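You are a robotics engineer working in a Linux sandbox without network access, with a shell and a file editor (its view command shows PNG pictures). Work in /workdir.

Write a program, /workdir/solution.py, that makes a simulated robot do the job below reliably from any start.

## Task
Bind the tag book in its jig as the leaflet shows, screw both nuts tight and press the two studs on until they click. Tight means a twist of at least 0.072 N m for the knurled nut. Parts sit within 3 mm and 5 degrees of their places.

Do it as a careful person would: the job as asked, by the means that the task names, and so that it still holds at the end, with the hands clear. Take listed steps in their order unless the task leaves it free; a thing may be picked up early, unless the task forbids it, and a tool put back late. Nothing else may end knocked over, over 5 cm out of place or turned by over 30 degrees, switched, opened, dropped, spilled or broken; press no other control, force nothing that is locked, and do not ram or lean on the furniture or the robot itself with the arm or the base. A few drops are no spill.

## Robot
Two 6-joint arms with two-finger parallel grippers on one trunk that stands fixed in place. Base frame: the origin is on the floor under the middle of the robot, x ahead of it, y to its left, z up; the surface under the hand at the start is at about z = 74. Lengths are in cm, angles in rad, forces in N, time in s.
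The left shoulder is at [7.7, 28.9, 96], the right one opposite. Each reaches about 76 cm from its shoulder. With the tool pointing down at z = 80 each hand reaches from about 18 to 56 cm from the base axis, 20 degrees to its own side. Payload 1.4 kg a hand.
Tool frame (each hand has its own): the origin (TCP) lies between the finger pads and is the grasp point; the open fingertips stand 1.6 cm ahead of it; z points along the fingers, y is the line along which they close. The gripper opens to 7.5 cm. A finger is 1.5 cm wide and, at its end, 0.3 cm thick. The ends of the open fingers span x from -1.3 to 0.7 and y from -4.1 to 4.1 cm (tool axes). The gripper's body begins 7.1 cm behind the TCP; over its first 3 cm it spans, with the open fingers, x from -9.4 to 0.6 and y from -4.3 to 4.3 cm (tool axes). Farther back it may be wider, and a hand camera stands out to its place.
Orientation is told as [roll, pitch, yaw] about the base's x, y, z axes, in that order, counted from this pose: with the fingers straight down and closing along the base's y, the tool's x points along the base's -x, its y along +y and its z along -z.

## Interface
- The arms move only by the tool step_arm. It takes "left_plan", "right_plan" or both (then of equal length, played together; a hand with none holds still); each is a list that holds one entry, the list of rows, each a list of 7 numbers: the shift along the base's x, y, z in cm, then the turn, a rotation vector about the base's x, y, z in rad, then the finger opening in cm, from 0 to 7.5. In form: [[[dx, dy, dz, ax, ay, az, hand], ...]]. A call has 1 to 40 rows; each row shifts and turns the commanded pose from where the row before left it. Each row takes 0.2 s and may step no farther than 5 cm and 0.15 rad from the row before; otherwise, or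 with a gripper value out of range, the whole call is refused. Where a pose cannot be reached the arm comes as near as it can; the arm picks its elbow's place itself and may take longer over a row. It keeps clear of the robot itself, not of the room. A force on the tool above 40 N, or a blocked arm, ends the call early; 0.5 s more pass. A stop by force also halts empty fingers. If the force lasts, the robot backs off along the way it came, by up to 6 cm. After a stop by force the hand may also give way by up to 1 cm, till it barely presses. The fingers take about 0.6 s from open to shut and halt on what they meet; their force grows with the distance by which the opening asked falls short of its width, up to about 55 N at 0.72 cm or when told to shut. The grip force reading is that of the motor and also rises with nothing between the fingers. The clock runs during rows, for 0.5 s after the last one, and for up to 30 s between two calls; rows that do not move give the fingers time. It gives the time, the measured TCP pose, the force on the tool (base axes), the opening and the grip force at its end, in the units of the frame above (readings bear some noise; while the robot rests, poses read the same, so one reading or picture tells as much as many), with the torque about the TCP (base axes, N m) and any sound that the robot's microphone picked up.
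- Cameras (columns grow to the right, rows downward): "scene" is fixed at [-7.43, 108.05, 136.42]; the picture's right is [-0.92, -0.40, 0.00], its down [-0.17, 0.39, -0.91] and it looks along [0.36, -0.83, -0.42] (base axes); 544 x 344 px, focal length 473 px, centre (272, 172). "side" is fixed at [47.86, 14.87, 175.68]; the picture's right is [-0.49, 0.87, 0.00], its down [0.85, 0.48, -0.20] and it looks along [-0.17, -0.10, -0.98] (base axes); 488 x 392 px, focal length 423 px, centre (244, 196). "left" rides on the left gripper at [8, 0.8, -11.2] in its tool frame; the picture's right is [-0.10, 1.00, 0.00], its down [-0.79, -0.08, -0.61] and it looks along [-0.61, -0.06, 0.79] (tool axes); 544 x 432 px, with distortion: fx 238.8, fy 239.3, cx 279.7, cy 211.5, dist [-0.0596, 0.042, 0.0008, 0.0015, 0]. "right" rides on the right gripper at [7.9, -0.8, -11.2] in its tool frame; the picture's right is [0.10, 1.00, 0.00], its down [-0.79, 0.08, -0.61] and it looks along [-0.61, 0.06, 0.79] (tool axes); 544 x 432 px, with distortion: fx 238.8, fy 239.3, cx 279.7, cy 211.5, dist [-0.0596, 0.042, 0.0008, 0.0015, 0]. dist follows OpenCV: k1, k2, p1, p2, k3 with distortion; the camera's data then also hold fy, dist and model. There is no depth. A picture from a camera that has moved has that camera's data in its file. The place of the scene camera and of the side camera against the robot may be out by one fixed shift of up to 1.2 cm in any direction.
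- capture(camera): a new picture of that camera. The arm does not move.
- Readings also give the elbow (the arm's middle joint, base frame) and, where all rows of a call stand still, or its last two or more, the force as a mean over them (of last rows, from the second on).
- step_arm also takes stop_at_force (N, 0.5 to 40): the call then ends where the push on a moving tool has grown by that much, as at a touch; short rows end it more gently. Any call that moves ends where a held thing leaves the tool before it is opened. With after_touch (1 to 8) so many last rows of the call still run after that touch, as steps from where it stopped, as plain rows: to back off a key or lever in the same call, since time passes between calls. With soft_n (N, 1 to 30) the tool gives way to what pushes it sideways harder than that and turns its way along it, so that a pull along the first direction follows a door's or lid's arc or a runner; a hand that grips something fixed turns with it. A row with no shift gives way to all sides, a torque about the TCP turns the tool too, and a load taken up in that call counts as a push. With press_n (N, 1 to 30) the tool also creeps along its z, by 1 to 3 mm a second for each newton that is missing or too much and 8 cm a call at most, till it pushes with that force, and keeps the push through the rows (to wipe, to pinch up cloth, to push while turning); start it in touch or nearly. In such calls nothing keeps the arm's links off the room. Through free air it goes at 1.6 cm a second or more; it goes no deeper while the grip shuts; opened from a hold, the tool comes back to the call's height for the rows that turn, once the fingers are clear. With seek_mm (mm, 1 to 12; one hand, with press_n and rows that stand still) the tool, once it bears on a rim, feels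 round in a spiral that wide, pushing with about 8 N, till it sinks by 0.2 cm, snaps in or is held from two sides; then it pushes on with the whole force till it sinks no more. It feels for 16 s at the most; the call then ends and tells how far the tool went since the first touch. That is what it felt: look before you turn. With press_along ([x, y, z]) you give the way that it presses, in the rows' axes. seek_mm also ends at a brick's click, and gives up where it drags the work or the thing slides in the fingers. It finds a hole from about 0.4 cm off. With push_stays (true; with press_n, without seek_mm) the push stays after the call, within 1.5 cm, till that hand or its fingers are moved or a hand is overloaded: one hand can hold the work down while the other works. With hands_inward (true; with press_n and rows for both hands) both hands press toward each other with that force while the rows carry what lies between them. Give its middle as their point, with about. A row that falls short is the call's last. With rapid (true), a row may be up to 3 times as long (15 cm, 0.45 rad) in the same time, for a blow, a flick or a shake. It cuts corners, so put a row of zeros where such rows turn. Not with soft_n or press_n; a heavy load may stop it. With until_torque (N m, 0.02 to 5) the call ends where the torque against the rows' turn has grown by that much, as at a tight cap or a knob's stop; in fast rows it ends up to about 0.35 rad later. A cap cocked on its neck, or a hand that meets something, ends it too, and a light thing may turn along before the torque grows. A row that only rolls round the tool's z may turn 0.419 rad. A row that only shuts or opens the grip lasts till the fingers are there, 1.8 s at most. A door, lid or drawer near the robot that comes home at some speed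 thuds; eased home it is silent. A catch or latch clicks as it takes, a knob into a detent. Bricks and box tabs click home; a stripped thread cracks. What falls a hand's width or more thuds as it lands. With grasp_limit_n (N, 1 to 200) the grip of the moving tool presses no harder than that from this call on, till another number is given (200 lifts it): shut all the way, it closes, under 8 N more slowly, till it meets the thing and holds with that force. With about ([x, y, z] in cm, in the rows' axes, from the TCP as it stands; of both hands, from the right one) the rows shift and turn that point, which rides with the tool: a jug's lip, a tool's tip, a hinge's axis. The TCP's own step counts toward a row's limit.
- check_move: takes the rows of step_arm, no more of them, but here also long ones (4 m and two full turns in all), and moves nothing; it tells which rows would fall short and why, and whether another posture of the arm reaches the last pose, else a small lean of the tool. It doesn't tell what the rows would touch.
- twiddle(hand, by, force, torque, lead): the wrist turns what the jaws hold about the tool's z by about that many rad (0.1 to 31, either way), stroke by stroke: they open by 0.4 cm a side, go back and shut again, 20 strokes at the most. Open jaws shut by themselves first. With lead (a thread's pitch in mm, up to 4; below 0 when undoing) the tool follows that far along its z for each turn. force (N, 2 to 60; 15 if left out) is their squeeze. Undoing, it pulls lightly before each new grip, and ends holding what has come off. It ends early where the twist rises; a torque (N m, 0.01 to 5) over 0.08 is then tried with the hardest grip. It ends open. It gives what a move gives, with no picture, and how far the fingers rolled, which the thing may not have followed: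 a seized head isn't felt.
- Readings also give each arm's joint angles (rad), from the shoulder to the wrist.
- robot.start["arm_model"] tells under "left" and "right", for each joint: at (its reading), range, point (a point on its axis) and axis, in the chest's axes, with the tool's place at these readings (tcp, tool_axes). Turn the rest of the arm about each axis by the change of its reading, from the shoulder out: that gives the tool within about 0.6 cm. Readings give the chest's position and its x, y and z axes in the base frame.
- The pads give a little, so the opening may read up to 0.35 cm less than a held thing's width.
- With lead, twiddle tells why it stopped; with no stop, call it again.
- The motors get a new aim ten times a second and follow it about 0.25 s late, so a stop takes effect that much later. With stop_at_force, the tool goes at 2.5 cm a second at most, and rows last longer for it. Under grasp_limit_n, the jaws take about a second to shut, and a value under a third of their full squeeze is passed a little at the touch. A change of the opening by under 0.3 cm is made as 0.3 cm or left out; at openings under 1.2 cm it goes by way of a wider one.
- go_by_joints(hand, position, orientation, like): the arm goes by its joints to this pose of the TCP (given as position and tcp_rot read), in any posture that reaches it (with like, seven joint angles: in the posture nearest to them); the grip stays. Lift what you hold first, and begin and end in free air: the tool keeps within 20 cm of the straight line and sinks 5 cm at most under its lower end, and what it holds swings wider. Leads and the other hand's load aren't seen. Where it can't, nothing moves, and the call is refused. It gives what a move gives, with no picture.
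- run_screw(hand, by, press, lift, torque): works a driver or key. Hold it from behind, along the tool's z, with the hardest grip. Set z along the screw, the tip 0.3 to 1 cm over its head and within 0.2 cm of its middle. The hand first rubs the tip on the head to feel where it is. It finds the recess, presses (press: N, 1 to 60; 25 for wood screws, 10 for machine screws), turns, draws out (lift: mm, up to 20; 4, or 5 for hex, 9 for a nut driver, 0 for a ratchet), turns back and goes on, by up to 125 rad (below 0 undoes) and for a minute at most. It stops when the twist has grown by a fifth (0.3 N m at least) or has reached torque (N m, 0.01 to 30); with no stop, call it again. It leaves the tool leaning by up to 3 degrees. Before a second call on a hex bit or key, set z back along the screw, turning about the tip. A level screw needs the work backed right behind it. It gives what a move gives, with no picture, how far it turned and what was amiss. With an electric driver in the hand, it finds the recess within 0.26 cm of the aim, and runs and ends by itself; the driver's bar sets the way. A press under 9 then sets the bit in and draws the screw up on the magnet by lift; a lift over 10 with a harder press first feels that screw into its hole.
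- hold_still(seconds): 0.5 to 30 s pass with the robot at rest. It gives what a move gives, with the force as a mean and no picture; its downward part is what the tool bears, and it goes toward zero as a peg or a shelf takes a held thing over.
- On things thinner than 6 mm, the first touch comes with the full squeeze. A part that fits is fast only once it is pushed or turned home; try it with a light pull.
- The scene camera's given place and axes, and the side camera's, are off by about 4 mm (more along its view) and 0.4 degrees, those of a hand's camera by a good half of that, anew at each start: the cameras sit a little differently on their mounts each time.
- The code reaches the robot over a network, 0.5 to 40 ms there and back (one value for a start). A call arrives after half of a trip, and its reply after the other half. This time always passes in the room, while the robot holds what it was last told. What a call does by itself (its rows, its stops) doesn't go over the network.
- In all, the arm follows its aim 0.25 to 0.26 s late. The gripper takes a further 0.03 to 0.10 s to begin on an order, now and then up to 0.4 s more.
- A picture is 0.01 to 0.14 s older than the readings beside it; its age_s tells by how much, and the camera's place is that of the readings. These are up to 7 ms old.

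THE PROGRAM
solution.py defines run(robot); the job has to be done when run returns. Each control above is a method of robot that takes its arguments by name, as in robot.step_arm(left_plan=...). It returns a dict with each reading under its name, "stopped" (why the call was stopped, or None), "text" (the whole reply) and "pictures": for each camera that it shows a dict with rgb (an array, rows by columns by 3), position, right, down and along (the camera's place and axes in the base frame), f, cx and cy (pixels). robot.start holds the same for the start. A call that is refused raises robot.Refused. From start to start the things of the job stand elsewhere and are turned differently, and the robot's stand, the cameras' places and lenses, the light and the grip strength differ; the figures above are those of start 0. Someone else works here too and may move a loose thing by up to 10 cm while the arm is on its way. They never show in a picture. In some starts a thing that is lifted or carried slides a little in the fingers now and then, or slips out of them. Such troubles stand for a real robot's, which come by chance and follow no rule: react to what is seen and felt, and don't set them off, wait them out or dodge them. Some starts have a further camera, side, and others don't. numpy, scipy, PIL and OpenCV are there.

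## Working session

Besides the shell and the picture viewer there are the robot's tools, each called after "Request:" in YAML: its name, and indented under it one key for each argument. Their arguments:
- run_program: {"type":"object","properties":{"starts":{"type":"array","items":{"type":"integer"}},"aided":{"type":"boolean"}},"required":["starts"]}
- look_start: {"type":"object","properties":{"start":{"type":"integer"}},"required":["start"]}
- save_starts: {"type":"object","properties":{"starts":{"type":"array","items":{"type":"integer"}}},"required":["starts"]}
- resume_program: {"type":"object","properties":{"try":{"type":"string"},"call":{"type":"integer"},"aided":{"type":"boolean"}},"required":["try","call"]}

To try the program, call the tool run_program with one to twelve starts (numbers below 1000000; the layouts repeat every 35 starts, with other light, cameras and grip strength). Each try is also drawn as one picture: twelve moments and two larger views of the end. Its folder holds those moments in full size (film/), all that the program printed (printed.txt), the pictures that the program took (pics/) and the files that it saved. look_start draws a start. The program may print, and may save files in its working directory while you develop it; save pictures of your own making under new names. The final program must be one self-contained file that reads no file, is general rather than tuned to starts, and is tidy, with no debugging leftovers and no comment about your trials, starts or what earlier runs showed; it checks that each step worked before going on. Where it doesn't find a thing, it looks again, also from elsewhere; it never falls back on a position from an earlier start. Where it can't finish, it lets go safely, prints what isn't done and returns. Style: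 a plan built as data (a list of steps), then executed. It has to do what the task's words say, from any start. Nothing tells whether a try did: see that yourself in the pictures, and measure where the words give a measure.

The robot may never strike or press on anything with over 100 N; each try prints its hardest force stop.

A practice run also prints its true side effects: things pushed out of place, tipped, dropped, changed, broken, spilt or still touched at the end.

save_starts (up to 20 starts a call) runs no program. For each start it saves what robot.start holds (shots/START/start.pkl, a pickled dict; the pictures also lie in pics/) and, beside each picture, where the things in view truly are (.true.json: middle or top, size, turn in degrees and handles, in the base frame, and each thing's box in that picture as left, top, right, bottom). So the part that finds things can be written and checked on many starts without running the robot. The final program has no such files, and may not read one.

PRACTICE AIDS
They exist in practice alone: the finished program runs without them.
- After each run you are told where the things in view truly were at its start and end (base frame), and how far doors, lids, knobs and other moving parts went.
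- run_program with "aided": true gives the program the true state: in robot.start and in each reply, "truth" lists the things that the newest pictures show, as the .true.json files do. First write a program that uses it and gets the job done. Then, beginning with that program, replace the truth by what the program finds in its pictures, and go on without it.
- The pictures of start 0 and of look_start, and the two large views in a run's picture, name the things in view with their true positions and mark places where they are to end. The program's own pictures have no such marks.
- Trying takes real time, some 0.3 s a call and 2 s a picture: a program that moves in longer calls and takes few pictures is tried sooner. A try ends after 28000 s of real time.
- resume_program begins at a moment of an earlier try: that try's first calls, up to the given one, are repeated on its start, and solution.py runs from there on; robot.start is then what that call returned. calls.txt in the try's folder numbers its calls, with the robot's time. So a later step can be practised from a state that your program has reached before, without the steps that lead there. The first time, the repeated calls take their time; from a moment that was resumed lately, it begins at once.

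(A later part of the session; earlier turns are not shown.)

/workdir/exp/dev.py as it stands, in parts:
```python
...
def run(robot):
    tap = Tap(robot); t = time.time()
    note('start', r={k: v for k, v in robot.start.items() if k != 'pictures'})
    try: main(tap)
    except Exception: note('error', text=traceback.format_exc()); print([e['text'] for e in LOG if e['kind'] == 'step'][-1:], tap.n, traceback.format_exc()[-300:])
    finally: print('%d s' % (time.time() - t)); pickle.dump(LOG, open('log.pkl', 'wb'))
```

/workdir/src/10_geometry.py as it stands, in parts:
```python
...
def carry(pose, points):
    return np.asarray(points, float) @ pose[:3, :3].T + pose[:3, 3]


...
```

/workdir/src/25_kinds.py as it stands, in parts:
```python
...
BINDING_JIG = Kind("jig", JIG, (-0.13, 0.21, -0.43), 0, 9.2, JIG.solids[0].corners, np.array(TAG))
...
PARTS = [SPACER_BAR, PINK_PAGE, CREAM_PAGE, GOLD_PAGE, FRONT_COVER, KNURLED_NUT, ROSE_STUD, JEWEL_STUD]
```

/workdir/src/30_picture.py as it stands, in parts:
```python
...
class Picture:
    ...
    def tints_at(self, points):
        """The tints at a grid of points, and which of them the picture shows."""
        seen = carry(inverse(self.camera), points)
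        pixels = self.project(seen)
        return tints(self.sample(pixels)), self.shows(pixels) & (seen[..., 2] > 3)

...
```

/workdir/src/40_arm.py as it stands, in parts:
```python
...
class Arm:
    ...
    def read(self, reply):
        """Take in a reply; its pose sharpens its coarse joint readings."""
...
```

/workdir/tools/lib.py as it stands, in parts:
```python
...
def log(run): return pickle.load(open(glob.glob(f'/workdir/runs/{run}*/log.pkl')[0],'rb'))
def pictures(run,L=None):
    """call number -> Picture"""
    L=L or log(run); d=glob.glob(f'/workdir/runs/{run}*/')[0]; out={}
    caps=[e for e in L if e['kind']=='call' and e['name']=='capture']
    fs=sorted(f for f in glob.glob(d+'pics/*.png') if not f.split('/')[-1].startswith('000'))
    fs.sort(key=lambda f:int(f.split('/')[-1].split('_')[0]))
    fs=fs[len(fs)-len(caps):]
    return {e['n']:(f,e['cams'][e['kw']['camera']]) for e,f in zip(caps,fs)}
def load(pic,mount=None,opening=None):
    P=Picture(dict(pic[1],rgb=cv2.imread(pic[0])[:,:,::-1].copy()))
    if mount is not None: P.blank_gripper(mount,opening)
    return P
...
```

Request:
run_program:
  starts: [0,3,2,18,32,19,16,6]
  aided: true

```text
start 0: the program ran to its end; ended at 1414 s after 733 calls; force stops 0; side effects: book teal is still touched; picture: runs/023_start0/film.png
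truly, at the start (base frame, cm): spacer bar middle [46.1, 40.1, 75.0], turned -91.0 degrees; pink page middle [46.8, 28.9, 76.0], turned -87.0 degrees; spacer bar middle [34.5, -25.5, 75.0], turned -105.0 degrees; cream page middle [37.2, -14.6, 76.0], turned -104.0 degrees; spacer bar middle [36.9, 39.6, 75.0], turned -85.0 degrees; gold page middle [37.6, 28.4, 76.0], turned -87.0 degrees; spacer bar middle [43.4, -27.7, 75.0], turned -99.0 degrees; teal front cover middle [46.1, -16.8, 75.9], turned -104.0 degrees; knurled nut middle [52.9, 26.3, 75.3], turned -87.0 degrees; knurled nut middle [52.6, -15.4, 75.3], turned -104.0 degrees; red rose stud middle [53.2, 32.9, 75.6], turned -87.0 degrees; blue jewel stud middle [51.6, -21.8, 75.3], turned -104.0 degrees; back cover middle [47.0, 6.0, 78.2], turned -90.0 degrees; binding jig middle [47.0, 6.0, 74.8], turned -90.0 degrees; cover tray middle [42.2, -20.0, 74.7], turned -104.0 degrees; page tray middle [43.5, 32.7, 74.7], turned -87.0 degrees
truly, at the end (base frame, cm): spacer bar middle [47.0, 11.3, 76.2], turned -89.0 degrees; pink page middle [47.0, 6.0, 77.1], turned -90.0 degrees; spacer bar middle [47.0, 11.3, 79.5], turned 91.0 degrees; cream page middle [47.2, 6.0, 78.2], turned -88.0 degrees; spacer bar middle [47.0, 11.3, 77.3], turned -90.0 degrees; gold page middle [47.1, 6.0, 79.3], turned -90.0 degrees; spacer bar middle [47.1, 11.3, 78.3], turned 92.0 degrees; teal front cover middle [47.2, 6.0, 80.4], turned -88.0 degrees; knurled nut middle [52.9, 26.3, 75.3], turned -87.0 degrees; knurled nut middle [52.6, -15.4, 75.3], turned -104.0 degrees; red rose stud middle [53.2, 32.9, 75.6], turned -87.0 degrees; blue jewel stud middle [51.6, -21.8, 75.3], turned -104.0 degrees; back cover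 middle [47.0, 6.0, 78.2], turned -90.0 degrees; binding jig middle [47.0, 6.0, 74.8], turned -90.0 degrees; page tray middle [43.5, 32.7, 74.7], turned -87.0 degrees; tag book leaflet middle [69.4, 4.4, 87.3], turned -91.0 degrees
While trying to screw the far nut tight: the nut could not be picked up
While trying to screw the far nut tight: the nut could not be picked up
While trying to screw the far nut tight: the nut lies out of reach
While trying to screw the far nut tight: the nut could not be picked up
While trying to screw the far nut tight: the nut lies out of reach
done 733
2110 s

start 3: the program ran to its end; ended at 917 s after 488 calls; force stops 0; side effects: none; picture: runs/023_start3/film.png
truly, at the start (base frame, cm): spacer bar middle [56.1, 32.2, 75.0], turned -88.0 degrees; pink page middle [57.3, 21.0, 76.0], turned -84.0 degrees; spacer bar middle [46.8, -39.7, 75.0], turned -91.0 degrees; cream page middle [46.8, -28.5, 76.0], turned -90.0 degrees; spacer bar middle [47.0, 31.2, 75.0], turned -82.0 degrees; gold page middle [48.2, 20.0, 76.0], turned -84.0 degrees; spacer bar middle [56.0, -39.7, 75.0], turned -85.0 degrees; teal front cover middle [56.0, -28.5, 75.9], turned -90.0 degrees; knurled nut middle [63.6, 18.7, 75.3], turned -84.0 degrees; knurled nut middle [62.0, -25.5, 75.3], turned -90.0 degrees; red rose stud middle [63.6, 25.2, 75.6], turned -84.0 degrees; blue jewel stud middle [62.5, -32.0, 75.3], turned -90.0 degrees; cover tray middle [53.0, -32.5, 74.7], turned -90.0 degrees; page tray middle [53.9, 24.7, 74.7], turned -84.0 degrees; back cover middle [57.0, -4.0, 78.2], turned -90.0 degrees; binding jig middle [57.0, -4.0, 74.8], turned -90.0 degrees
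truly, at the end (base frame, cm): spacer bar middle [59.6, 5.1, 76.5], turned 97.0 degrees; pink page middle [60.3, -0.1, 77.4], turned -83.0 degrees; spacer bar middle [59.6, 5.1, 78.7], turned 98.0 degrees; cream page middle [60.3, -0.2, 78.5], turned -82.0 degrees; spacer bar middle [59.6, 5.1, 77.6], turned -82.0 degrees; gold page middle [60.4, -0.1, 79.6], turned -81.0 degrees; spacer bar middle [45.1, -5.2, 74.4], turned 78.0 degrees; teal front cover middle [56.0, -28.5, 75.9], turned -90.0 degrees; knurled nut middle [63.6, 18.7, 75.3], turned -84.0 degrees; knurled nut middle [62.0, -25.5, 75.3], turned -90.0 degrees; red rose stud middle [63.6, 25.2, 75.6], turned -84.0 degrees; blue jewel stud middle [62.5, -32.0, 75.3], turned -90.0 degrees; page tray middle [53.9, 24.7, 74.7], turned -84.0 degrees; cover tray middle [53.0, -32.5, 74.7], turned -90.0 degrees; back cover middle [60.3, -0.2, 78.5], turned -82.0 degrees; binding jig middle [57.6, -4.0, 74.8], turned -87.0 degrees
While trying to thread the fourth spacer bar: the spacer bar could not be picked up
While trying to thread the fourth spacer bar: the left arm stopped: stopped in row 6 (left hand): the arm was blocked (hand on something outside); the commanded pose is now the measured one
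While trying to thread the fourth spacer bar: the jig is not where it was
While trying to thread the fourth spacer bar: the spacer bar lies out of reach
While trying to thread the fourth spacer bar: the spacer bar lies out of reach
done 488
1266 s

start 2: the program ran to its end; ended at 290 s after 161 calls; force stops 0; side effects: none; picture: runs/023_start2/film.png
truly, at the start (base frame, cm): spacer bar middle [55.3, 37.1, 75.0], turned -90.0 degrees; pink page middle [56.0, 25.9, 76.0], turned -86.0 degrees; spacer bar middle [45.4, -32.4, 75.0], turned -97.0 degrees; cream page middle [46.6, -21.3, 76.0], turned -96.0 degrees; spacer bar middle [46.1, 36.5, 75.0], turned -84.0 degrees; gold page middle [46.9, 25.3, 76.0], turned -86.0 degrees; spacer bar middle [54.5, -33.4, 75.0], turned -91.0 degrees; teal front cover middle [55.7, -22.3, 75.9], turned -96.0 degrees; knurled nut middle [62.2, 23.3, 75.3], turned -86.0 degrees; knurled nut middle [62.0, -19.9, 75.3], turned -96.0 degrees; red rose stud middle [62.5, 29.9, 75.6], turned -86.0 degrees; blue jewel stud middle [61.8, -26.4, 75.3], turned -96.0 degrees; cover tray middle [52.3, -25.9, 74.7], turned -96.0 degrees; back cover middle [57.0, 1.0, 78.2], turned -90.0 degrees; binding jig middle [57.0, 1.0, 74.8], turned -90.0 degrees; page tray middle [52.8, 29.7, 74.7], turned -86.0 degrees
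truly, at the end (base frame, cm): spacer bar middle [55.3, 37.1, 75.0], turned -90.0 degrees; pink page middle [56.0, 25.9, 76.0], turned -86.0 degrees; spacer bar middle [57.0, 6.4, 76.2], turned 90.0 degrees; cream page middle [46.6, -21.3, 76.0], turned -96.0 degrees; spacer bar middle [46.1, 36.5, 75.0], turned -84.0 degrees; gold page middle [46.9, 25.3, 76.0], turned -86.0 degrees; spacer bar middle [54.5, -33.4, 75.0], turned -91.0 degrees; teal front cover middle [55.7, -22.3, 75.9], turned -96.0 degrees; knurled nut middle [62.2, 23.3, 75.3], turned -86.0 degrees; knurled nut middle [62.0, -19.9, 75.3], turned -96.0 degrees; red rose stud middle [62.5, 29.9, 75.6], turned -86.0 degrees; blue jewel stud middle [61.8, -26.4, 75.3], turned -96.0 degrees; page tray middle [52.8, 29.7, 74.7], turned -86.0 degrees; cover tray middle [52.3, -25.9, 74.7], turned -96.0 degrees; back cover middle [57.0, 1.1, 78.2], turned -90.0 degrees; binding jig middle [57.0, 1.0, 74.8], turned -90.0 degrees
While trying to thread the pink page: the pink page lies out of reach
While trying to thread the pink page: the pink page lies out of reach
While trying to thread the pink page: the pink page lies out of reach
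While trying to thread the pink page: the pink page lies out of reach
While trying to thread the pink page: the pink page lies out of reach
done 161
350 s

start 18: the program ran to its end; ended at 1088 s after 597 calls; force stops 0; side effects: none; picture: runs/023_start18/film.png
truly, at the start (base frame, cm): spacer bar middle [52.1, 27.2, 75.0], turned -91.0 degrees; pink page middle [52.6, 16.0, 76.0], turned -87.0 degrees; spacer bar middle [43.0, -45.0, 75.0], turned -90.0 degrees; cream page middle [42.8, -33.8, 76.0], turned -89.0 degrees; spacer bar middle [42.9, 26.8, 75.0], turned -85.0 degrees; gold page middle [43.4, 15.6, 76.0], turned -87.0 degrees; spacer bar middle [52.2, -44.8, 75.0], turned -84.0 degrees; teal front cover middle [52.0, -33.6, 75.9], turned -89.0 degrees; knurled nut middle [58.7, 13.3, 75.3], turned -87.0 degrees; knurled nut middle [58.0, -30.5, 75.3], turned -89.0 degrees; red rose stud middle [59.1, 19.9, 75.6], turned -87.0 degrees; blue jewel stud middle [58.6, -37.0, 75.3], turned -89.0 degrees; page tray middle [49.4, 19.9, 74.7], turned -87.0 degrees; cover tray middle [49.1, -37.7, 74.7], turned -89.0 degrees; back cover middle [52.0, -9.0, 78.2], turned -90.0 degrees; pink t-shirt middle [66.5, 45.7, 76.2], its own corners (two of the hem, then the upper outer ends) [[68.8, 40.6, 74.3], [65.9, 46.1, 74.2], [72.7, 48.9, 74.1], [55.0, 41.3, 74.1]], the middle of its top edge [63.0, 50.2, 74.2], 22% lying open
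truly, at the end (base frame, cm): spacer bar middle [52.0, -3.7, 77.3], turned -90.0 degrees; pink page middle [52.0, -9.0, 77.1], turned -90.0 degrees; spacer bar middle [52.0, -3.7, 78.3], turned -90.0 degrees; cream page middle [52.0, -9.0, 78.2], turned -90.0 degrees; spacer bar middle [52.1, -3.7, 79.4], turned -90.0 degrees; gold page middle [52.0, -9.0, 79.3], turned -90.0 degrees; spacer bar middle [52.0, -3.8, 76.2], turned 90.0 degrees; teal front cover middle [52.1, -9.0, 80.3], turned -89.0 degrees; knurled nut middle [58.7, 13.3, 75.3], turned -87.0 degrees; knurled nut middle [58.0, -30.5, 75.3], turned -89.0 degrees; red rose stud middle [59.1, 19.9, 75.6], turned -87.0 degrees; blue jewel stud middle [58.6, -37.0, 75.3], turned -89.0 degrees; cover tray middle [49.1, -37.7, 74.7], turned -89.0 degrees; back cover middle [52.0, -9.0, 78.2], turned -90.0 degrees; binding jig middle [52.0, -9.0, 74.8], turned -90.0 degrees; tag book leaflet middle [78.0, -15.1, 87.3], turned -97.0 degrees
While trying to thread the front cover: the left arm stopped: stopped in row 8 (left hand): the held thing left the tool; the commanded pose is now the measured one
While trying to screw the far nut tight: the nut could not be picked up
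While trying to screw the far nut tight: the nut lies out of reach
While trying to screw the far nut tight: the nut lies out of reach
While trying to screw the far nut tight: the nut lies out of reach
While trying to screw the far nut tight: the nut lies out of reach
done 597
1527 s

start 32: the program ran to its end; ended at 1649 s after 785 calls; force stops 0; side effects: none; picture: runs/023_start32/film.png
truly, at the start (base frame, cm): spacer bar middle [42.6, 28.0, 75.0], turned -92.0 degrees; pink page middle [43.0, 16.8, 76.0], turned -88.0 degrees; spacer bar middle [33.2, -37.5, 75.0], turned -94.0 degrees; cream page middle [33.8, -26.3, 76.0], turned -93.0 degrees; spacer bar middle [33.4, 27.7, 75.0], turned -86.0 degrees; gold page middle [33.8, 16.5, 76.0], turned -88.0 degrees; spacer bar middle [42.3, -38.1, 75.0], turned -88.0 degrees; teal front cover middle [43.0, -26.9, 75.9], turned -93.0 degrees; knurled nut middle [49.0, 14.0, 75.3], turned -88.0 degrees; knurled nut middle [49.2, -24.2, 75.3], turned -93.0 degrees; red rose stud middle [49.5, 20.6, 75.6], turned -88.0 degrees; blue jewel stud middle [49.3, -30.8, 75.3], turned -93.0 degrees; cover tray middle [39.8, -30.7, 74.7], turned -93.0 degrees; back cover middle [42.0, -4.0, 78.2], turned -90.0 degrees; binding jig middle [42.0, -4.0, 74.8], turned -90.0 degrees; page tray middle [39.8, 20.7, 74.7], turned -88.0 degrees
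truly, at the end (base frame, cm): spacer bar middle [42.0, 1.3, 76.2], turned -89.0 degrees; pink page middle [42.1, -4.0, 77.1], turned -89.0 degrees; spacer bar middle [42.1, 1.3, 78.4], turned 91.0 degrees; cream page middle [42.2, -4.0, 78.2], turned -89.0 degrees; spacer bar middle [42.0, 1.3, 77.3], turned -89.0 degrees; gold page middle [42.2, -4.0, 79.3], turned -89.0 degrees; spacer bar middle [42.3, -38.1, 75.0], turned -88.0 degrees; teal front cover middle [43.0, -26.9, 75.9], turned -93.0 degrees; knurled nut middle [49.0, 14.0, 75.3], turned -88.0 degrees; knurled nut middle [49.2, -24.2, 75.3], turned -93.0 degrees; red rose stud middle [49.5, 20.6, 75.6], turned -88.0 degrees; blue jewel stud middle [49.3, -30.8, 75.3], turned -93.0 degrees; cover tray middle [39.8, -30.7, 74.7], turned -93.0 degrees; page tray middle [39.8, 20.7, 74.7], turned -88.0 degrees; back cover middle [42.0, -4.0, 78.2], turned -90.0 degrees; binding jig middle [42.0, -4.0, 74.8], turned -90.0 degrees
While trying to thread the fourth spacer bar: the spacer bar could not be picked up
While trying to thread the fourth spacer bar: the spacer bar could not be picked up
While trying to thread the fourth spacer bar: the spacer bar could not be picked up
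While trying to thread the fourth spacer bar: the spacer bar could not be picked up
While trying to thread the fourth spacer bar: the spacer bar could not be picked up
done 785
2243 s

start 19: the program ran to its end; ended at 1263 s after 651 calls; force stops 0; side effects: none; picture: runs/023_start19/film.png
truly, at the start (base frame, cm): spacer bar middle [50.2, 44.3, 75.0], turned -83.0 degrees; pink page middle [52.4, 33.3, 76.0], turned -79.0 degrees; spacer bar middle [43.1, -21.3, 75.0], turned -94.0 degrees; cream page middle [43.7, -10.1, 76.0], turned -93.0 degrees; spacer bar middle [41.2, 42.5, 75.0], turned -77.0 degrees; gold page middle [43.3, 31.5, 76.0], turned -79.0 degrees; spacer bar middle [52.3, -21.7, 75.0], turned -88.0 degrees; teal front cover middle [52.9, -10.5, 75.9], turned -93.0 degrees; knurled nut middle [58.8, 31.5, 75.3], turned -79.0 degrees; knurled nut middle [59.0, -7.8, 75.3], turned -93.0 degrees; red rose stud middle [58.2, 38.1, 75.6], turned -79.0 degrees; blue jewel stud middle [59.2, -14.4, 75.3], turned -93.0 degrees; back cover middle [52.0, 11.0, 78.2], turned -90.0 degrees; binding jig middle [52.0, 11.0, 74.8], turned -90.0 degrees; page tray middle [48.6, 36.7, 74.7], turned -79.0 degrees; cover tray middle [49.7, -14.4, 74.7], turned -93.0 degrees
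truly, at the end (base frame, cm): spacer bar middle [52.0, 16.2, 76.2], turned -89.0 degrees; pink page middle [52.1, 10.9, 77.1], turned -89.0 degrees; spacer bar middle [41.4, -18.8, 75.0], turned -88.0 degrees; cream page middle [52.1, 10.9, 78.2], turned -89.0 degrees; spacer bar middle [52.0, 16.3, 77.3], turned -89.0 degrees; gold page middle [43.3, 31.5, 76.0], turned -79.0 degrees; spacer bar middle [52.3, -21.7, 75.0], turned -88.0 degrees; teal front cover middle [52.9, -10.5, 75.9], turned -93.0 degrees; knurled nut middle [58.8, 31.5, 75.3], turned -79.0 degrees; knurled nut middle [59.0, -7.8, 75.3], turned -93.0 degrees; red rose stud middle [58.2, 38.1, 75.6], turned -79.0 degrees; blue jewel stud middle [59.2, -14.4, 75.3], turned -93.0 degrees; cover tray middle [49.7, -14.4, 74.7], turned -93.0 degrees; page tray middle [48.6, 36.7, 74.7], turned -79.0 degrees; back cover middle [52.0, 11.0, 78.2], turned -90.0 degrees; binding jig middle [52.0, 11.0, 74.8], turned -90.0 degrees
While trying to thread the first spacer bar: the spacer bar could not be picked up
While trying to thread the first spacer bar: the spacer bar could not be picked up
While trying to thread the third spacer bar: the spacer bar could not be picked up
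While trying to thread the third spacer bar: the spacer bar could not be picked up
While trying to thread the third spacer bar: the spacer bar could not be picked up
While trying to thread the third spacer bar: the spacer bar could not be picked up
While trying to thread the third spacer bar: the spacer bar could not be picked up
done 651
1690 s

start 16: the program ran to its end; ended at 868 s after 479 calls; force stops 0; side effects: none; picture: runs/023_start16/film.png
truly, at the start (base frame, cm): spacer bar middle [44.8, 25.0, 75.0], turned -91.0 degrees; pink page middle [45.4, 13.8, 76.0], turned -87.0 degrees; spacer bar middle [36.7, -39.6, 75.0], turned -101.0 degrees; cream page middle [38.6, -28.6, 76.0], turned -100.0 degrees; spacer bar middle [35.6, 24.5, 75.0], turned -85.0 degrees; gold page middle [36.2, 13.4, 76.0], turned -87.0 degrees; spacer bar middle [45.7, -41.3, 75.0], turned -95.0 degrees; teal front cover middle [47.7, -30.2, 75.9], turned -100.0 degrees; knurled nut middle [51.5, 11.1, 75.3], turned -87.0 degrees; knurled nut middle [54.1, -28.3, 75.3], turned -100.0 degrees; red rose stud middle [51.9, 17.7, 75.6], turned -87.0 degrees; blue jewel stud middle [53.5, -34.8, 75.3], turned -100.0 degrees; cover tray middle [44.0, -33.6, 74.7], turned -100.0 degrees; back cover middle [47.0, -9.0, 78.2], turned -90.0 degrees; binding jig middle [47.0, -9.0, 74.8], turned -90.0 degrees; page tray middle [42.2, 17.7, 74.7], turned -87.0 degrees
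truly, at the end (base frame, cm): spacer bar middle [47.0, -3.8, 76.2], turned -90.0 degrees; pink page middle [47.0, -9.1, 77.1], turned -90.0 degrees; spacer bar middle [47.0, -3.8, 78.4], turned 90.0 degrees; cream page middle [47.0, -9.0, 78.2], turned -90.0 degrees; spacer bar middle [47.0, -3.8, 77.3], turned -90.0 degrees; gold page middle [47.1, -9.1, 79.3], turned -90.0 degrees; spacer bar middle [35.2, -10.4, 74.4], turned 90.0 degrees; teal front cover middle [47.7, -30.2, 75.9], turned -100.0 degrees; knurled nut middle [51.5, 11.1, 75.3], turned -87.0 degrees; knurled nut middle [54.1, -28.3, 75.3], turned -100.0 degrees; red rose stud middle [51.9, 17.7, 75.6], turned -87.0 degrees; blue jewel stud middle [53.5, -34.8, 75.3], turned -100.0 degrees; back cover middle [47.0, -9.0, 78.2], turned -90.0 degrees; binding jig middle [47.0, -9.0, 74.8], turned -90.0 degrees; page tray middle [42.2, 17.7, 74.7], turned -87.0 degrees; tag book leaflet middle [73.4, -0.2, 87.3], turned -90.0 degrees
While trying to thread the fourth spacer bar: the left arm cannot reach [47. -4. 85.]
While trying to thread the fourth spacer bar: the left arm cannot reach [47. -4. 85.]
While trying to thread the fourth spacer bar: the left arm cannot reach [47. -4. 85.]
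While trying to thread the fourth spacer bar: the left arm cannot reach [48. -4. 85.]
While trying to thread the fourth spacer bar: the left arm cannot reach [48. -4. 85.]
done 479
1547 s

start 6: the program ran to its end; ended at 80 s after 56 calls; force stops 0; side effects: none; picture: runs/023_start6/film.png
truly, at the start (base frame, cm): spacer bar middle [50.3, 39.5, 75.0], turned -88.0 degrees; pink page middle [51.5, 28.4, 76.0], turned -84.0 degrees; spacer bar middle [43.1, -28.9, 75.0], turned -93.0 degrees; cream page middle [43.6, -17.7, 76.0], turned -92.0 degrees; spacer bar middle [41.2, 38.5, 75.0], turned -82.0 degrees; gold page middle [42.4, 27.4, 76.0], turned -84.0 degrees; spacer bar middle [52.3, -29.3, 75.0], turned -87.0 degrees; teal front cover middle [52.8, -18.1, 75.9], turned -92.0 degrees; knurled nut middle [57.8, 26.1, 75.3], turned -84.0 degrees; knurled nut middle [58.9, -15.4, 75.3], turned -92.0 degrees; red rose stud middle [57.8, 32.6, 75.6], turned -84.0 degrees; blue jewel stud middle [59.1, -21.9, 75.3], turned -92.0 degrees; page tray middle [48.1, 32.0, 74.7], turned -84.0 degrees
truly, at the end (base frame, cm): spacer bar middle [50.3, 39.5, 75.0], turned -88.0 degrees; pink page middle [51.5, 28.4, 76.0], turned -84.0 degrees; spacer bar middle [43.1, -28.9, 75.0], turned -93.0 degrees; cream page middle [43.6, -17.7, 76.0], turned -92.0 degrees; spacer bar middle [41.2, 38.5, 75.0], turned -82.0 degrees; gold page middle [42.4, 27.4, 76.0], turned -84.0 degrees; spacer bar middle [52.3, -29.3, 75.0], turned -87.0 degrees; teal front cover middle [52.8, -18.1, 75.9], turned -92.0 degrees; knurled nut middle [57.8, 26.1, 75.3], turned -84.0 degrees; knurled nut middle [58.9, -15.4, 75.3], turned -92.0 degrees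; red rose stud middle [57.8, 32.6, 75.6], turned -84.0 degrees; blue jewel stud middle [59.1, -21.9, 75.3], turned -92.0 degrees; page tray middle [48.1, 32.0, 74.7], turned -84.0 degrees; cover tray middle [49.6, -22.0, 74.7], turned -92.0 degrees
While trying to find the jig and the parts: the left arm has no viewpoint near [ 34  -6 102]
While trying to find the jig and the parts: the right arm has no viewpoint near [ 40  -2 102]
While trying to find the jig and the parts: the right arm has no viewpoint near [ 40  -2 102]
While trying to find the jig and the parts: the right arm has no viewpoint near [ 40  -2 102]
While trying to find the jig and the parts: the right arm has no viewpoint near [ 40  -2 102]
done 56
101 s
```

```bash
cd /workdir/tools; for r in 0 3 2 18 32 19 16 6; do echo "## $r"; python3 ev.py 023_start$r/ 0 2000 step,trouble,confirm | awk '{ if ($1=="==") printf "\n%s %s %s %s:", $2,$5,$6,$7; else if ($2=="CONFIRM") {sub(/.*CONFIRM [a-z ]*/,""); printf " %s", $0} else printf " T%s",$1}' | tr -s ' ' | cut -c1-170; echo; done; ls ../runs/023_start0/pics | wc -l
```

```text
## 0

## 3

## 2

## 18

## 32

## 19

## 16

## 6

350Traceback (most recent call last):
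  File "/workdir/tools/ev.py", line 3, in <module>
    L=log(sys.argv[1]); a,b=(map(int,sys.argv[2:4]) if len(sys.argv)>3 else (0,1e9)); kinds=sys.argv[4].split(',') if len(sys.argv)>4 else None
  File "/workdir/tools/lib.py", line 27, in log
    def log(run): return pickle.load(open(glob.glob(f'/workdir/runs/{run}*/log.pkl')[0],'rb'))
                                          ~~~~~~~~~~~~~~~~~~~~~~~~~~~~~~~~~~~~~~~~~~^^^
IndexError: list index out of range
Traceback (most recent call last):
  File "/workdir/tools/ev.py", line 3, in <module>
    L=log(sys.argv[1]); a,b=(map(int,sys.argv[2:4]) if len(sys.argv)>3 else (0,1e9)); kinds=sys.argv[4].split(',') if len(sys.argv)>4 else None
  File "/workdir/tools/lib.py", line 27, in log
    def log(run): return pickle.load(open(glob.glob(f'/workdir/runs/{run}*/log.pkl')[0],'rb'))
                                          ~~~~~~~~~~~~~~~~~~~~~~~~~~~~~~~~~~~~~~~~~~^^^
IndexError: list index out of range
Traceback (most recent call last):
  File "/workdir/tools/ev.py", line 3, in <module>
    L=log(sys.argv[1]); a,b=(map(int,sys.argv[2:4]) if len(sys.argv)>3 else (0,1e9)); kinds=sys.argv[4].split(',') if len(sys.argv)>4 else None
  File "/workdir/tools/lib.py", line 27, in log
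    def log(run): return pickle.load(open(glob.glob(f'/workdir/runs/{run}*/log.pkl')[0],'rb'))
                                          ~~~~~~~~~~~~~~~~~~~~~~~~~~~~~~~~~~~~~~~~~~^^^
IndexError: list index out of range
Traceback (most recent call last):
  File "/workdir/tools/ev.py", line 3, in <module>
    L=log(sys.argv[1]); a,b=(map(int,sys.argv[2:4]) if len(sys.argv)>3 else (0,1e9)); kinds=sys.argv[4].split(',') if len(sys.argv)>4 else None
  File "/workdir/tools/lib.py", line 27, in log
    def log(run): return pickle.load(open(glob.glob(f'/workdir/runs/{run}*/log.pkl')[0],'rb'))
                                          ~~~~~~~~~~~~~~~~~~~~~~~~~~~~~~~~~~~~~~~~~~^^^
IndexError: list index out of range
Traceback (most recent call last):
  File "/workdir/tools/ev.py", line 3, in <module>
    L=log(sys.argv[1]); a,b=(map(int,sys.argv[2:4]) if len(sys.argv)>3 else (0,1e9)); kinds=sys.argv[4].split(',') if len(sys.argv)>4 else None
  File "/workdir/tools/lib.py", line 27, in log
    def log(run): return pickle.load(open(glob.glob(f'/workdir/runs/{run}*/log.pkl')[0],'rb'))
                                          ~~~~~~~~~~~~~~~~~~~~~~~~~~~~~~~~~~~~~~~~~~^^^
IndexError: list index out of range
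Traceback (most recent call last):
  File "/workdir/tools/ev.py", line 3, in <module>
    L=log(sys.argv[1]); a,b=(map(int,sys.argv[2:4]) if len(sys.argv)>3 else (0,1e9)); kinds=sys.argv[4].split(',') if len(sys.argv)>4 else None
  File "/workdir/tools/lib.py", line 27, in log
    def log(run): return pickle.load(open(glob.glob(f'/workdir/runs/{run}*/log.pkl')[0],'rb'))
                                          ~~~~~~~~~~~~~~~~~~~~~~~~~~~~~~~~~~~~~~~~~~^^^
IndexError: list index out of range
Traceback (most recent call last):
  File "/workdir/tools/ev.py", line 3, in <module>
    L=log(sys.argv[1]); a,b=(map(int,sys.argv[2:4]) if len(sys.argv)>3 else (0,1e9)); kinds=sys.argv[4].split(',') if len(sys.argv)>4 else None
  File "/workdir/tools/lib.py", line 27, in log
    def log(run): return pickle.load(open(glob.glob(f'/workdir/runs/{run}*/log.pkl')[0],'rb'))
                                          ~~~~~~~~~~~~~~~~~~~~~~~~~~~~~~~~~~~~~~~~~~^^^
IndexError: list index out of range
Traceback (most recent call last):
  File "/workdir/tools/ev.py", line 3, in <module>
    L=log(sys.argv[1]); a,b=(map(int,sys.argv[2:4]) if len(sys.argv)>3 else (0,1e9)); kinds=sys.argv[4].split(',') if len(sys.argv)>4 else None
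  File "/workdir/tools/lib.py", line 27, in log
    def log(run): return pickle.load(open(glob.glob(f'/workdir/runs/{run}*/log.pkl')[0],'rb'))
                                          ~~~~~~~~~~~~~~~~~~~~~~~~~~~~~~~~~~~~~~~~~~^^^
IndexError: list index out of range
```

```bash
cd /workdir/tools; python3 - <<'E'
from lib import *
for r in (0,3,2,18,32,19,16):
    L=log('023_start%d/'%r); 
    print(r,'pecks',' '.join('%s%s%d'%(e['what'][0],('' if e['ok'] else '!') if e['most']==4 else ('s' if e['ok'] else 's!'),e['rubs']) for e in L if e['kind']=='peck'))
    tw={}; 
    for a,b in zip(L,L[1:]):
        k=b['name'] if b['kind']=='call' else 'cpu'; t=tw.setdefault(k,[0,0,0]); t[0]+=1; t[1]+=b['wall']-a['wall']; t[2]+=b['cpu']-a['cpu']
    print('   ',{k:np.round(v).tolist() for k,v in tw.items()},round(L[0]['wall']%1e4))
E
echo; python3 ev.py 023_start32/ 300 420 | cut -c1-120 | grep -v check_load | tail -22; echo;  python3 ev.py 023_start19/ 20 100 | cut -c1-120 | head -14; echo; python3 ev.py 023_start6/ | cut -c1-150 | head -20
```

```text
Traceback (most recent call last):
  File "<stdin>", line 3, in <module>
  File "/workdir/tools/lib.py", line 27, in log
    def log(run): return pickle.load(open(glob.glob(f'/workdir/runs/{run}*/log.pkl')[0],'rb'))
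                                          ~~~~~~~~~~~~~~~~~~~~~~~~~~~~~~~~~~~~~~~~~~^^^
IndexError: list index out of range
Traceback (most recent call last):
  File "/workdir/tools/ev.py", line 3, in <module>
    L=log(sys.argv[1]); a,b=(map(int,sys.argv[2:4]) if len(sys.argv)>3 else (0,1e9)); kinds=sys.argv[4].split(',') if len(sys.argv)>4 else None
  File "/workdir/tools/lib.py", line 27, in log
    def log(run): return pickle.load(open(glob.glob(f'/workdir/runs/{run}*/log.pkl')[0],'rb'))
                                          ~~~~~~~~~~~~~~~~~~~~~~~~~~~~~~~~~~~~~~~~~~^^^
IndexError: list index out of range
Traceback (most recent call last):
  File "/workdir/tools/ev.py", line 3, in <module>
    L=log(sys.argv[1]); a,b=(map(int,sys.argv[2:4]) if len(sys.argv)>3 else (0,1e9)); kinds=sys.argv[4].split(',') if len(sys.argv)>4 else None
  File "/workdir/tools/lib.py", line 27, in log
    def log(run): return pickle.load(open(glob.glob(f'/workdir/runs/{run}*/log.pkl')[0],'rb'))
                                          ~~~~~~~~~~~~~~~~~~~~~~~~~~~~~~~~~~~~~~~~~~^^^
IndexError: list index out of range
Traceback (most recent call last):
  File "/workdir/tools/ev.py", line 3, in <module>
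    L=log(sys.argv[1]); a,b=(map(int,sys.argv[2:4]) if len(sys.argv)>3 else (0,1e9)); kinds=sys.argv[4].split(',') if len(sys.argv)>4 else None
  File "/workdir/tools/lib.py", line 27, in log
    def log(run): return pickle.load(open(glob.glob(f'/workdir/runs/{run}*/log.pkl')[0],'rb'))
                                          ~~~~~~~~~~~~~~~~~~~~~~~~~~~~~~~~~~~~~~~~~~^^^
IndexError: list index out of range
```

```bash
cd /workdir/tools; python3 - <<'E'
s=open('lib.py').read()
s=s.replace("def log(run): return pickle.load(open(glob.glob(f'/workdir/runs/{run}*/log.pkl')[0],'rb'))","def folder(run): return glob.glob('/workdir/runs/%s/'%(run.replace(':','_start') if ':' in run else run+'*'))[0]\ndef log(run): return pickle.load(open(folder(run)+'log.pkl','rb'))")
s=s.replace("d=glob.glob(f'/workdir/runs/{run}*/')[0]","d=folder(run)")
open('lib.py','w').write(s)
E
cat > sm.py <<'E'
from lib import *
# sm.py NNN [starts]: summary of a batch
for d in sorted(glob.glob('/workdir/runs/%s_start*'%sys.argv[1])):
    r=d.split('start')[-1]
    if len(sys.argv)>2 and r not in sys.argv[2:]: continue
    L=log(sys.argv[1]+':'+r); out=[]
    for e in L:
        k=e['kind']
        if k=='step': out.append('|%d@%d'%(e['index'],e['n']))
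        elif k=='peck': out.append(('s' if e['most']>6 else '')+('' if e['ok'] else '!')+str(e['rubs']))
        elif k=='confirm': out.append('z%.1f/%.2f'%(e['astray'][2]*10,e['backed'][1]) if e['backed'][1] else 'none')
        elif k=='trouble': out.append('T%d'%e['n'])
        elif k=='press': out.append('P%d%s'%(e['push'],e['heard']))
        elif k=='error': out.append('ERROR')
    c=[e for e in L if e['kind']=='call']
    print(r,' '.join(out),'| pics',sum(e['name']=='capture' for e in c),'wall %d cpu %d capwall %d'%(L[-1]['wall']-L[0]['wall'],L[-1]['cpu']-L[0]['cpu'],sum(b['wall']-a['wall'] for a,b in zip(L,L[1:]) if b.get('name')=='capture')),'t0',round(L[0]['wall']%1e4))
E
python3 sm.py 023; echo; python3 ev.py 023:32 300 420 | cut -c1-120 | grep -v check_load | tail -12; echo;  python3 ev.py 023:19 20 100 | cut -c1-120 | head -14; echo; python3 ev.py 023:6 | cut -c1-150 | head -20
```

```text
0 |0@0 |1@26 0 s0 z0.4/0.80 |2@58 0 s0 z1.7/0.89 |3@88 1 s3 z-0.1/0.84 |4@119 3 s0 z1.8/0.93 |5@170 1 s0 z0.2/0.76 |6@239 0 s0 z1.1/0.81 |7@264 0 s5 z0.5/0.80 |8@323 3 s9 z1.2/0.93 |9@380 T460 none T550 none T598 none T672 none T733 |10@733 | pics 171 wall 2110 cpu 122 capwall 182 t0 5584
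16 |0@0 |1@26 0 s0 z0.4/0.76 |2@52 0 s0 z1.7/0.87 |3@85 0 s0 z0.7/0.82 |4@113 0 s0 z1.9/0.91 |5@172 0 s0 z0.0/0.76 |6@249 !4 !4 !4 !4 !4 !4 !4 !4 !4 !4 !4 !4 3 s8 z1.0/0.88 |7@460 T463 T467 T471 T475 T479 |8@479 | pics 73 wall 1547 cpu 17 capwall 77 t0 5583
18 |0@0 |1@26 1 s0 z0.5/0.82 |2@85 !4 1 s5 z1.6/0.88 |3@133 0 s0 z0.0/0.78 |4@162 1 s4 z2.0/0.93 |5@219 1 s0 z0.2/0.80 |6@268 0 s0 z1.3/0.91 |7@304 0 s1 z0.4/0.76 |8@332 T372 none 0 s5 z0.7/0.90 |9@427 T477 none T490 none T517 none T559 none T597 |10@597 | pics 125 wall 1527 cpu 69 capwall 133 t0 5615
19 |0@0 |1@26 T59 z-1.6/0.29 T103 z-1.6/0.30 !4 !4 !4 !4 !4 !4 !4 3 s3 z0.9/0.75 |2@225 2 s2 z2.9/0.83 |3@258 0 s2 z-0.2/0.76 |4@285 0 s7 z3.1/0.78 |5@337 T399 none T460 none T518 none T591 none T651 |6@651 | pics 148 wall 1690 cpu 92 capwall 161 t0 5583
2 |0@0 |1@26 0 s1 z2.3/0.88 |2@96 T96 none T105 none T128 none T138 none T161 |3@161 | pics 40 wall 350 cpu 40 capwall 44 t0 5610
3 |0@0 |1@25 0 s0 z0.8/0.84 |2@79 0 s0 z1.6/0.91 |3@113 0 s2 z0.5/0.88 |4@149 0 s1 z2.2/0.95 |5@205 0 s0 z-0.1/0.81 |6@262 0 s1 z1.4/0.89 |7@292 T381 none T404 T416 none T463 none T488 |8@488 | pics 110 wall 1266 cpu 73 capwall 115 t0 5615
32 |0@0 |1@26 0 s0 z1.0/0.89 |2@60 0 s0 z1.6/0.90 |3@85 0 s0 z0.4/0.88 |4@114 2 s!12 0 s0 z1.5/0.93 |5@188 0 s0 z0.5/0.86 |6@238 0 s1 z1.2/0.82 |7@272 T376 none T467 none T573 none T679 none T785 |8@785 | pics 214 wall 2243 cpu 214 capwall 235 t0 5615
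6 |0@0 T23 T32 T40 T48 T56 |1@56 | pics 11 wall 101 cpu 9 capwall 13 t0 5584

  388 inspect JIG 0.96/234  [42.39, 1.45, 75.08] [0, 0, -1, 0, 3, -1]
  388 inspect SPACER 0.52/50  [42.32, 1.47, 78.53] [-1, 0, -2, 20, 0, 1]
  388 inspect SPACER 0.30/29  [42.34, 1.47, 79.28] [0, 0, 2, -15, 4, 7]
  388 inspect SPACER 0.49/47  [42.36, 1.45, 79.34] [0, 0, 0, 65, 4, 8]
  388 inspect SPACER 0.47/45  [42.36, 1.46, 79.36] [0, 0, -3, 64, 3, 6]
  388 inspect SPACER 0.30/29  [42.34, 1.47, 79.97] [0, 0, 0, 30, -12, -9]
  388 inspect SPACER 0.45/43  [42.23, 1.49, 80.32] [-1, 0, 0, 28, 6, 5]
  388 inspect SPACER 0.35/34  [42.25, 1.5, 80.42] [-1, 0, -2, -8, 9, 12]
  388 CONFIRM spacer bar [-424.9  -14.5 -750.2    4.6    1.6    7.6] [0.96, 0.0]
  391 fit_loose spacer bar 0.73/45 0.09 [39.51, -0.29, 76.22] [-4, 0, 15, 30, 7, 153]
  410 fit_loose spacer bar 0.96/92 0.18 [41.06, -38.31, 74.27] [-5, 1, -2, 10, 11, 2]
  415 fit_loose spacer bar 0.91/51 0.10 [40.9, -2.05, 73.88] [-2, -9, -4, -34, 0, -6]

  20 calibrate JIG 0.85/378  [52.5, 16.35, 75.45] [-1, -1, 0, 0, 5, -2]
  20 adjust left 0.54 [ -0.  -5.   1. -11.  11.   1.] [52.61, 16.38, 75.49]
  22 calibrate JIG 0.80/448  [52.46, 16.33, 75.4] [-1, -1, -1, 3, -5, -1]
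  22 adjust left 0.74 [ 0. -4. -1. -9.  9. -0.] [52.55, 16.31, 75.45]
== 26 thread the first spacer bar
  30 fit_loose spacer bar 0.96/92 0.16 [52.4, -20.79, 74.22] [-1, 0, -3, 5, 2, -1]
  35 fit_loose spacer bar 0.17/16 0.00 [43.26, -19.63, 73.86] [0, -9, -3, 1, -6, 104]
  39 fit_loose spacer bar 0.93/89 0.18 [41.49, -17.93, 74.29] [2, 0, 0, 7, -11, -17]
  43 fit_loose spacer bar 0.97/93 0.18 [52.42, -20.78, 74.21] [0, -2, -1, 2, -7, -3]
  47 fit_loose spacer bar 0.91/87 0.24 [41.5, -17.94, 74.27] [1, 1, 2, 6, -8, -13]
  51 fit_loose spacer bar 0.96/92 0.17 [52.39, -20.81, 74.17] [-1, -2, -1, 4, 0, -2]
  55 fit_loose spacer bar 0.96/92 0.21 [41.49, -17.96, 74.28] [1, 2, 1, 7, 2, -5]
  59 fit_loose spacer bar 0.97/93 0.18 [52.42, -20.79, 74.2] [0, -2, -1, 6, -6, -2]
  59 trouble {'wall': '1798335735.550528', 'cpu': '13.599024525', 'text': 'the spacer bar could not be picked up'}

== 0 find the jig and the parts
  2 adjust right 0.38 [ -0.  -2.  -2. -18.  50.  -3.] [54.44, 8.88, 75.39]
  4 calibrate JIG 0.94/535  [53.76, 10.43, 75.7] [-8, 15, 3, 9, 4, -1]
  4 adjust right 0.71 [  0.   2.  -2. -37.  35. -91.] [53.14, 10.65, 75.42]
  6 calibrate JIG 0.94/423  [53.12, 10.82, 75.54] [0, 2, 1, 15, -7, 7]
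  6 adjust right 1.14 [  0.   6.  -3. -38.  35. -94.] [53.1, 10.65, 75.29]
  8 calibrate JIG 0.88/491  [53.11, 10.77, 75.27] [0, 1, 0, 2, -6, 0]
  8 adjust right 1.10 [ -0.   7.  -4. -37.  35. -93.] [53.08, 10.7, 75.21]
  17 adjust left 0.76 [  0. -15.  -8.  66.   9.  -6.] [48.28, 12.33, 75.21]
  19 calibrate JIG 0.50/281  [49.57, 12.17, 76.27] [13, -2, 11, -22, 110, 5]
  21 calibrate JIG 0.51/268  [49.8, 12.46, 75.72] [15, 1, 5, 7, 36, -3]
  23 calibrate JIG 0.84/444  [50.2, 11.94, 75.53] [19, -4, 3, -1, 75, -2]
  23 adjust left 2.96 [ -0.  -7.   7. -30.  43.  15.] [52.69, 12.01, 75.37]
  23 trouble {'wall': '1798335649.3501496', 'cpu': '9.575785642', 'text': 'the left arm has no viewpoint near [ 34  -6 102]'}
  32 trouble {'wall': '1798335661.627716', 'cpu': '9.663906569', 'text': 'the right arm has no viewpoint near [ 40  -2 102]'}
  40 trouble {'wall': '1798335670.1118307', 'cpu': '9.736014889', 'text': 'the right arm has no viewpoint near [ 40  -2 102]'}
  48 trouble {'wall': '1798335678.358498', 'cpu': '9.810777764', 'text': 'the right arm has no viewpoint near [ 40  -2 102]'}
  56 trouble {'wall': '1798335685.418523', 'cpu': '9.883919964', 'text': 'the right arm has no viewpoint near [ 40  -2 102]'}
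== 56 end
```

```bash
cd /workdir/tools; cat > col2.py <<'E'
from lib import *
out={}
for r in sys.argv[1:]:
    L=log(r); pics=pictures(r,L); looks={e['n']:e for e in L if e['kind']=='look'}; cache={}
    for e in L:
        if e['kind']=='fit' and 'what' in e and e['backed']>.85 and e['count']>(20 if 'stud' in e['what'] else 44) and looks[e['n']]['tint'] is not None:
            K=[k for k in PARTS+[BINDING_JIG] if k.name==e['what']][0]
            if e['n'] not in cache: cache={e['n']:load(pics[e['n']],e['mount'],e['opening'])}
            P=cache[e['n']]; t,ok=P.tints_at(carry(e['pose'],K.face)[None])
            if ok.mean()>.4: out.setdefault((K.name,r,looks[e['n']]['side'][0]),[]).append(np.r_[np.median(t[ok],0)-looks[e['n']]['tint'],e['alike'],e['pose'][2,3]])
np.set_printoptions(precision=2)
for k in sorted(out):
    v=np.array(out[k])
    if k[0][:3] in 'spa nut ros jew': print(k,len(v),v.min(0),v.max(0))
for name in sorted({k[0] for k in out}):
    v=np.vstack([out[k] for k in out if k[0]==name]); print(name,len(v),*np.percentile(v,[2,50,98],axis=0))
E
python3 col2.py 023:0 023:3 023:2 023:18 023:32 023:19 023:16
```

```text
('jewel stud', '023:19', 'r') 1 [-0.29  0.64 -0.59  0.45 37.23] [-0.29  0.64 -0.59  0.45 37.23]
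('jewel stud', '023:32', 'l') 2 [-0.24  0.54 -0.67  0.58 45.01] [-0.23  0.57 -0.65  0.63 45.53]
('nut', '023:0', 'l') 79 [ 0.06 -0.5  -0.76  0.13 17.13] [ 0.17 -0.19 -0.12  0.7  44.44]
('nut', '023:0', 'r') 28 [ 0.07 -0.49 -0.9   0.12 13.84] [ 0.16 -0.2  -0.29  0.67 43.37]
('nut', '023:16', 'l') 1 [ 0.09 -0.31 -0.35  0.6  41.06] [ 0.09 -0.31 -0.35  0.6  41.06]
('nut', '023:18', 'l') 19 [ 0.07 -0.48 -0.78  0.11 10.77] [ 0.16 -0.2  -0.35  0.73 46.71]
('nut', '023:18', 'r') 14 [ 0.09 -0.51 -0.9   0.12 16.79] [ 0.16 -0.25 -0.4   0.62 43.94]
('nut', '023:19', 'l') 14 [ 0.06 -0.3  -0.34  0.49 34.96] [ 0.11 -0.23 -0.07  0.7  40.8 ]
('nut', '023:19', 'r') 16 [ 0.08 -0.38 -0.46  0.41 35.98] [ 0.12 -0.26 -0.23  0.64 44.53]
('nut', '023:2', 'l') 9 [ 0.07 -0.32 -0.49  0.56 37.89] [ 0.1  -0.24 -0.31  0.67 44.95]
('nut', '023:3', 'l') 14 [ 0.08 -0.31 -0.48  0.6  37.87] [ 0.11 -0.24 -0.26  0.72 47.08]
('nut', '023:32', 'l') 113 [ 0.07 -0.4  -0.6   0.38 32.15] [ 0.13 -0.24 -0.24  0.7  44.68]
('nut', '023:32', 'r') 37 [ 0.06 -0.4  -0.62  0.44 32.25] [ 0.12 -0.2  -0.3   0.72 44.63]
('rose stud', '023:0', 'l') 7 [ 0.69  0.17 -1.16  0.18 31.85] [ 0.76  0.18 -0.82  0.54 34.41]
('rose stud', '023:16', 'l') 1 [ 0.72  0.19 -1.02  0.44 32.98] [ 0.72  0.19 -1.02  0.44 32.98]
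('rose stud', '023:18', 'l') 1 [ 0.72  0.17 -0.98  0.42 36.61] [ 0.72  0.17 -0.98  0.42 36.61]
('rose stud', '023:19', 'l') 1 [ 0.69  0.18 -0.85  0.2  33.97] [ 0.69  0.18 -0.85  0.2  33.97]
('rose stud', '023:3', 'l') 1 [ 0.68  0.18 -1.03  0.46 39.46] [ 0.68  0.18 -1.03  0.46 39.46]
('rose stud', '023:32', 'l') 15 [ 0.65  0.18 -1.1   0.16 31.91] [ 0.79  0.2  -0.82  0.43 38.36]
('spacer bar', '023:0', 'l') 7 [ 0.14 -0.09 -1.26  0.42 17.16] [ 0.21  0.02 -0.63  0.83 36.58]
('spacer bar', '023:0', 'r') 5 [ 0.14 -0.09 -1.3   0.51 14.84] [ 0.22  0.03 -0.87  0.75 34.35]
('spacer bar', '023:16', 'l') 7 [ 0.14 -0.06 -1.56  0.24 16.99] [ 0.2   0.03 -0.74  0.76 35.64]
('spacer bar', '023:16', 'r') 3 [ 0.13 -0.06 -1.1   0.7  16.58] [ 0.19  0.03 -0.84  0.74 36.  ]
('spacer bar', '023:18', 'l') 7 [ 0.15 -0.06 -1.47  0.24 15.63] [ 0.23  0.1  -0.86  0.87 37.96]
('spacer bar', '023:18', 'r') 4 [ 0.06 -0.06 -1.26  0.28 16.78] [ 0.19  0.1  -0.85  0.84 36.72]
('spacer bar', '023:19', 'l') 10 [ 0.15 -0.08 -1.51  0.1  16.85] [ 0.28  0.01 -0.61  0.81 35.59]
('spacer bar', '023:19', 'r') 120 [ 0.04 -0.08 -1.01  0.09 12.75] [ 0.21  0.14 -0.53  0.87 39.54]
('spacer bar', '023:2', 'l') 16 [ 0.08 -0.04 -0.84  0.42 18.72] [ 0.2   0.07 -0.59  0.87 36.03]
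('spacer bar', '023:2', 'r') 7 [ 0.15 -0.07 -1.04  0.54 16.63] [ 0.19  0.   -0.71  0.86 34.89]
('spacer bar', '023:3', 'l') 42 [ 0.04 -0.04 -1.18  0.17 16.62] [ 0.23  0.12 -0.64  0.85 42.14]
('spacer bar', '023:3', 'r') 17 [ 0.1  -0.08 -1.09  0.14 16.06] [ 0.2   0.07 -0.49  0.86 35.64]
('spacer bar', '023:32', 'l') 34 [ 0.14 -0.08 -1.75  0.06 16.34] [ 0.27  0.15 -0.56  0.78 36.92]
('spacer bar', '023:32', 'r') 73 [ 0.04 -0.06 -1.16  0.14 16.42] [ 0.19  0.13 -0.72  0.81 39.  ]
cream page 40 [-0.04  0.02 -0.29  0.55 16.25] [-0.02  0.04  0.11  0.78 27.32] [-0.01  0.06  0.28  0.87 33.26]
front cover 145 [-0.72  0.17 -0.65  0.52 20.59] [-0.67  0.18 -0.35  0.73 33.32] [-0.62  0.19 -0.2   0.79 39.97]
gold page 44 [ 0.1  -0.41 -0.46  0.39 15.85] [ 0.11 -0.36 -0.18  0.58 25.78] [ 0.12 -0.31  0.01  0.69 30.87]
jewel stud 3 [-0.29  0.54 -0.67  0.46 37.55] [-0.24  0.57 -0.65  0.58 45.01] [-0.23  0.64 -0.59  0.63 45.51]
nut 344 [ 0.07 -0.5  -0.88  0.13 16.31] [ 0.1  -0.31 -0.4   0.58 37.59] [ 0.16 -0.21 -0.13  0.7  44.68]
pink page 26 [ 0.17  0.24 -0.28  0.56 15.86] [ 0.23  0.24 -0.01  0.76 33.03] [ 0.27  0.25  0.14  0.82 37.09]
rose stud 26 [ 0.65  0.17 -1.13  0.17 31.86] [ 0.72  0.18 -0.97  0.29 34.18] [ 0.78  0.2  -0.82  0.5  38.91]
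spacer bar 352 [ 0.05 -0.07 -1.65  0.09 12.99] [ 0.14  0.03 -0.82  0.33 18.53] [ 0.27  0.14 -0.57  0.85 37.94]
```

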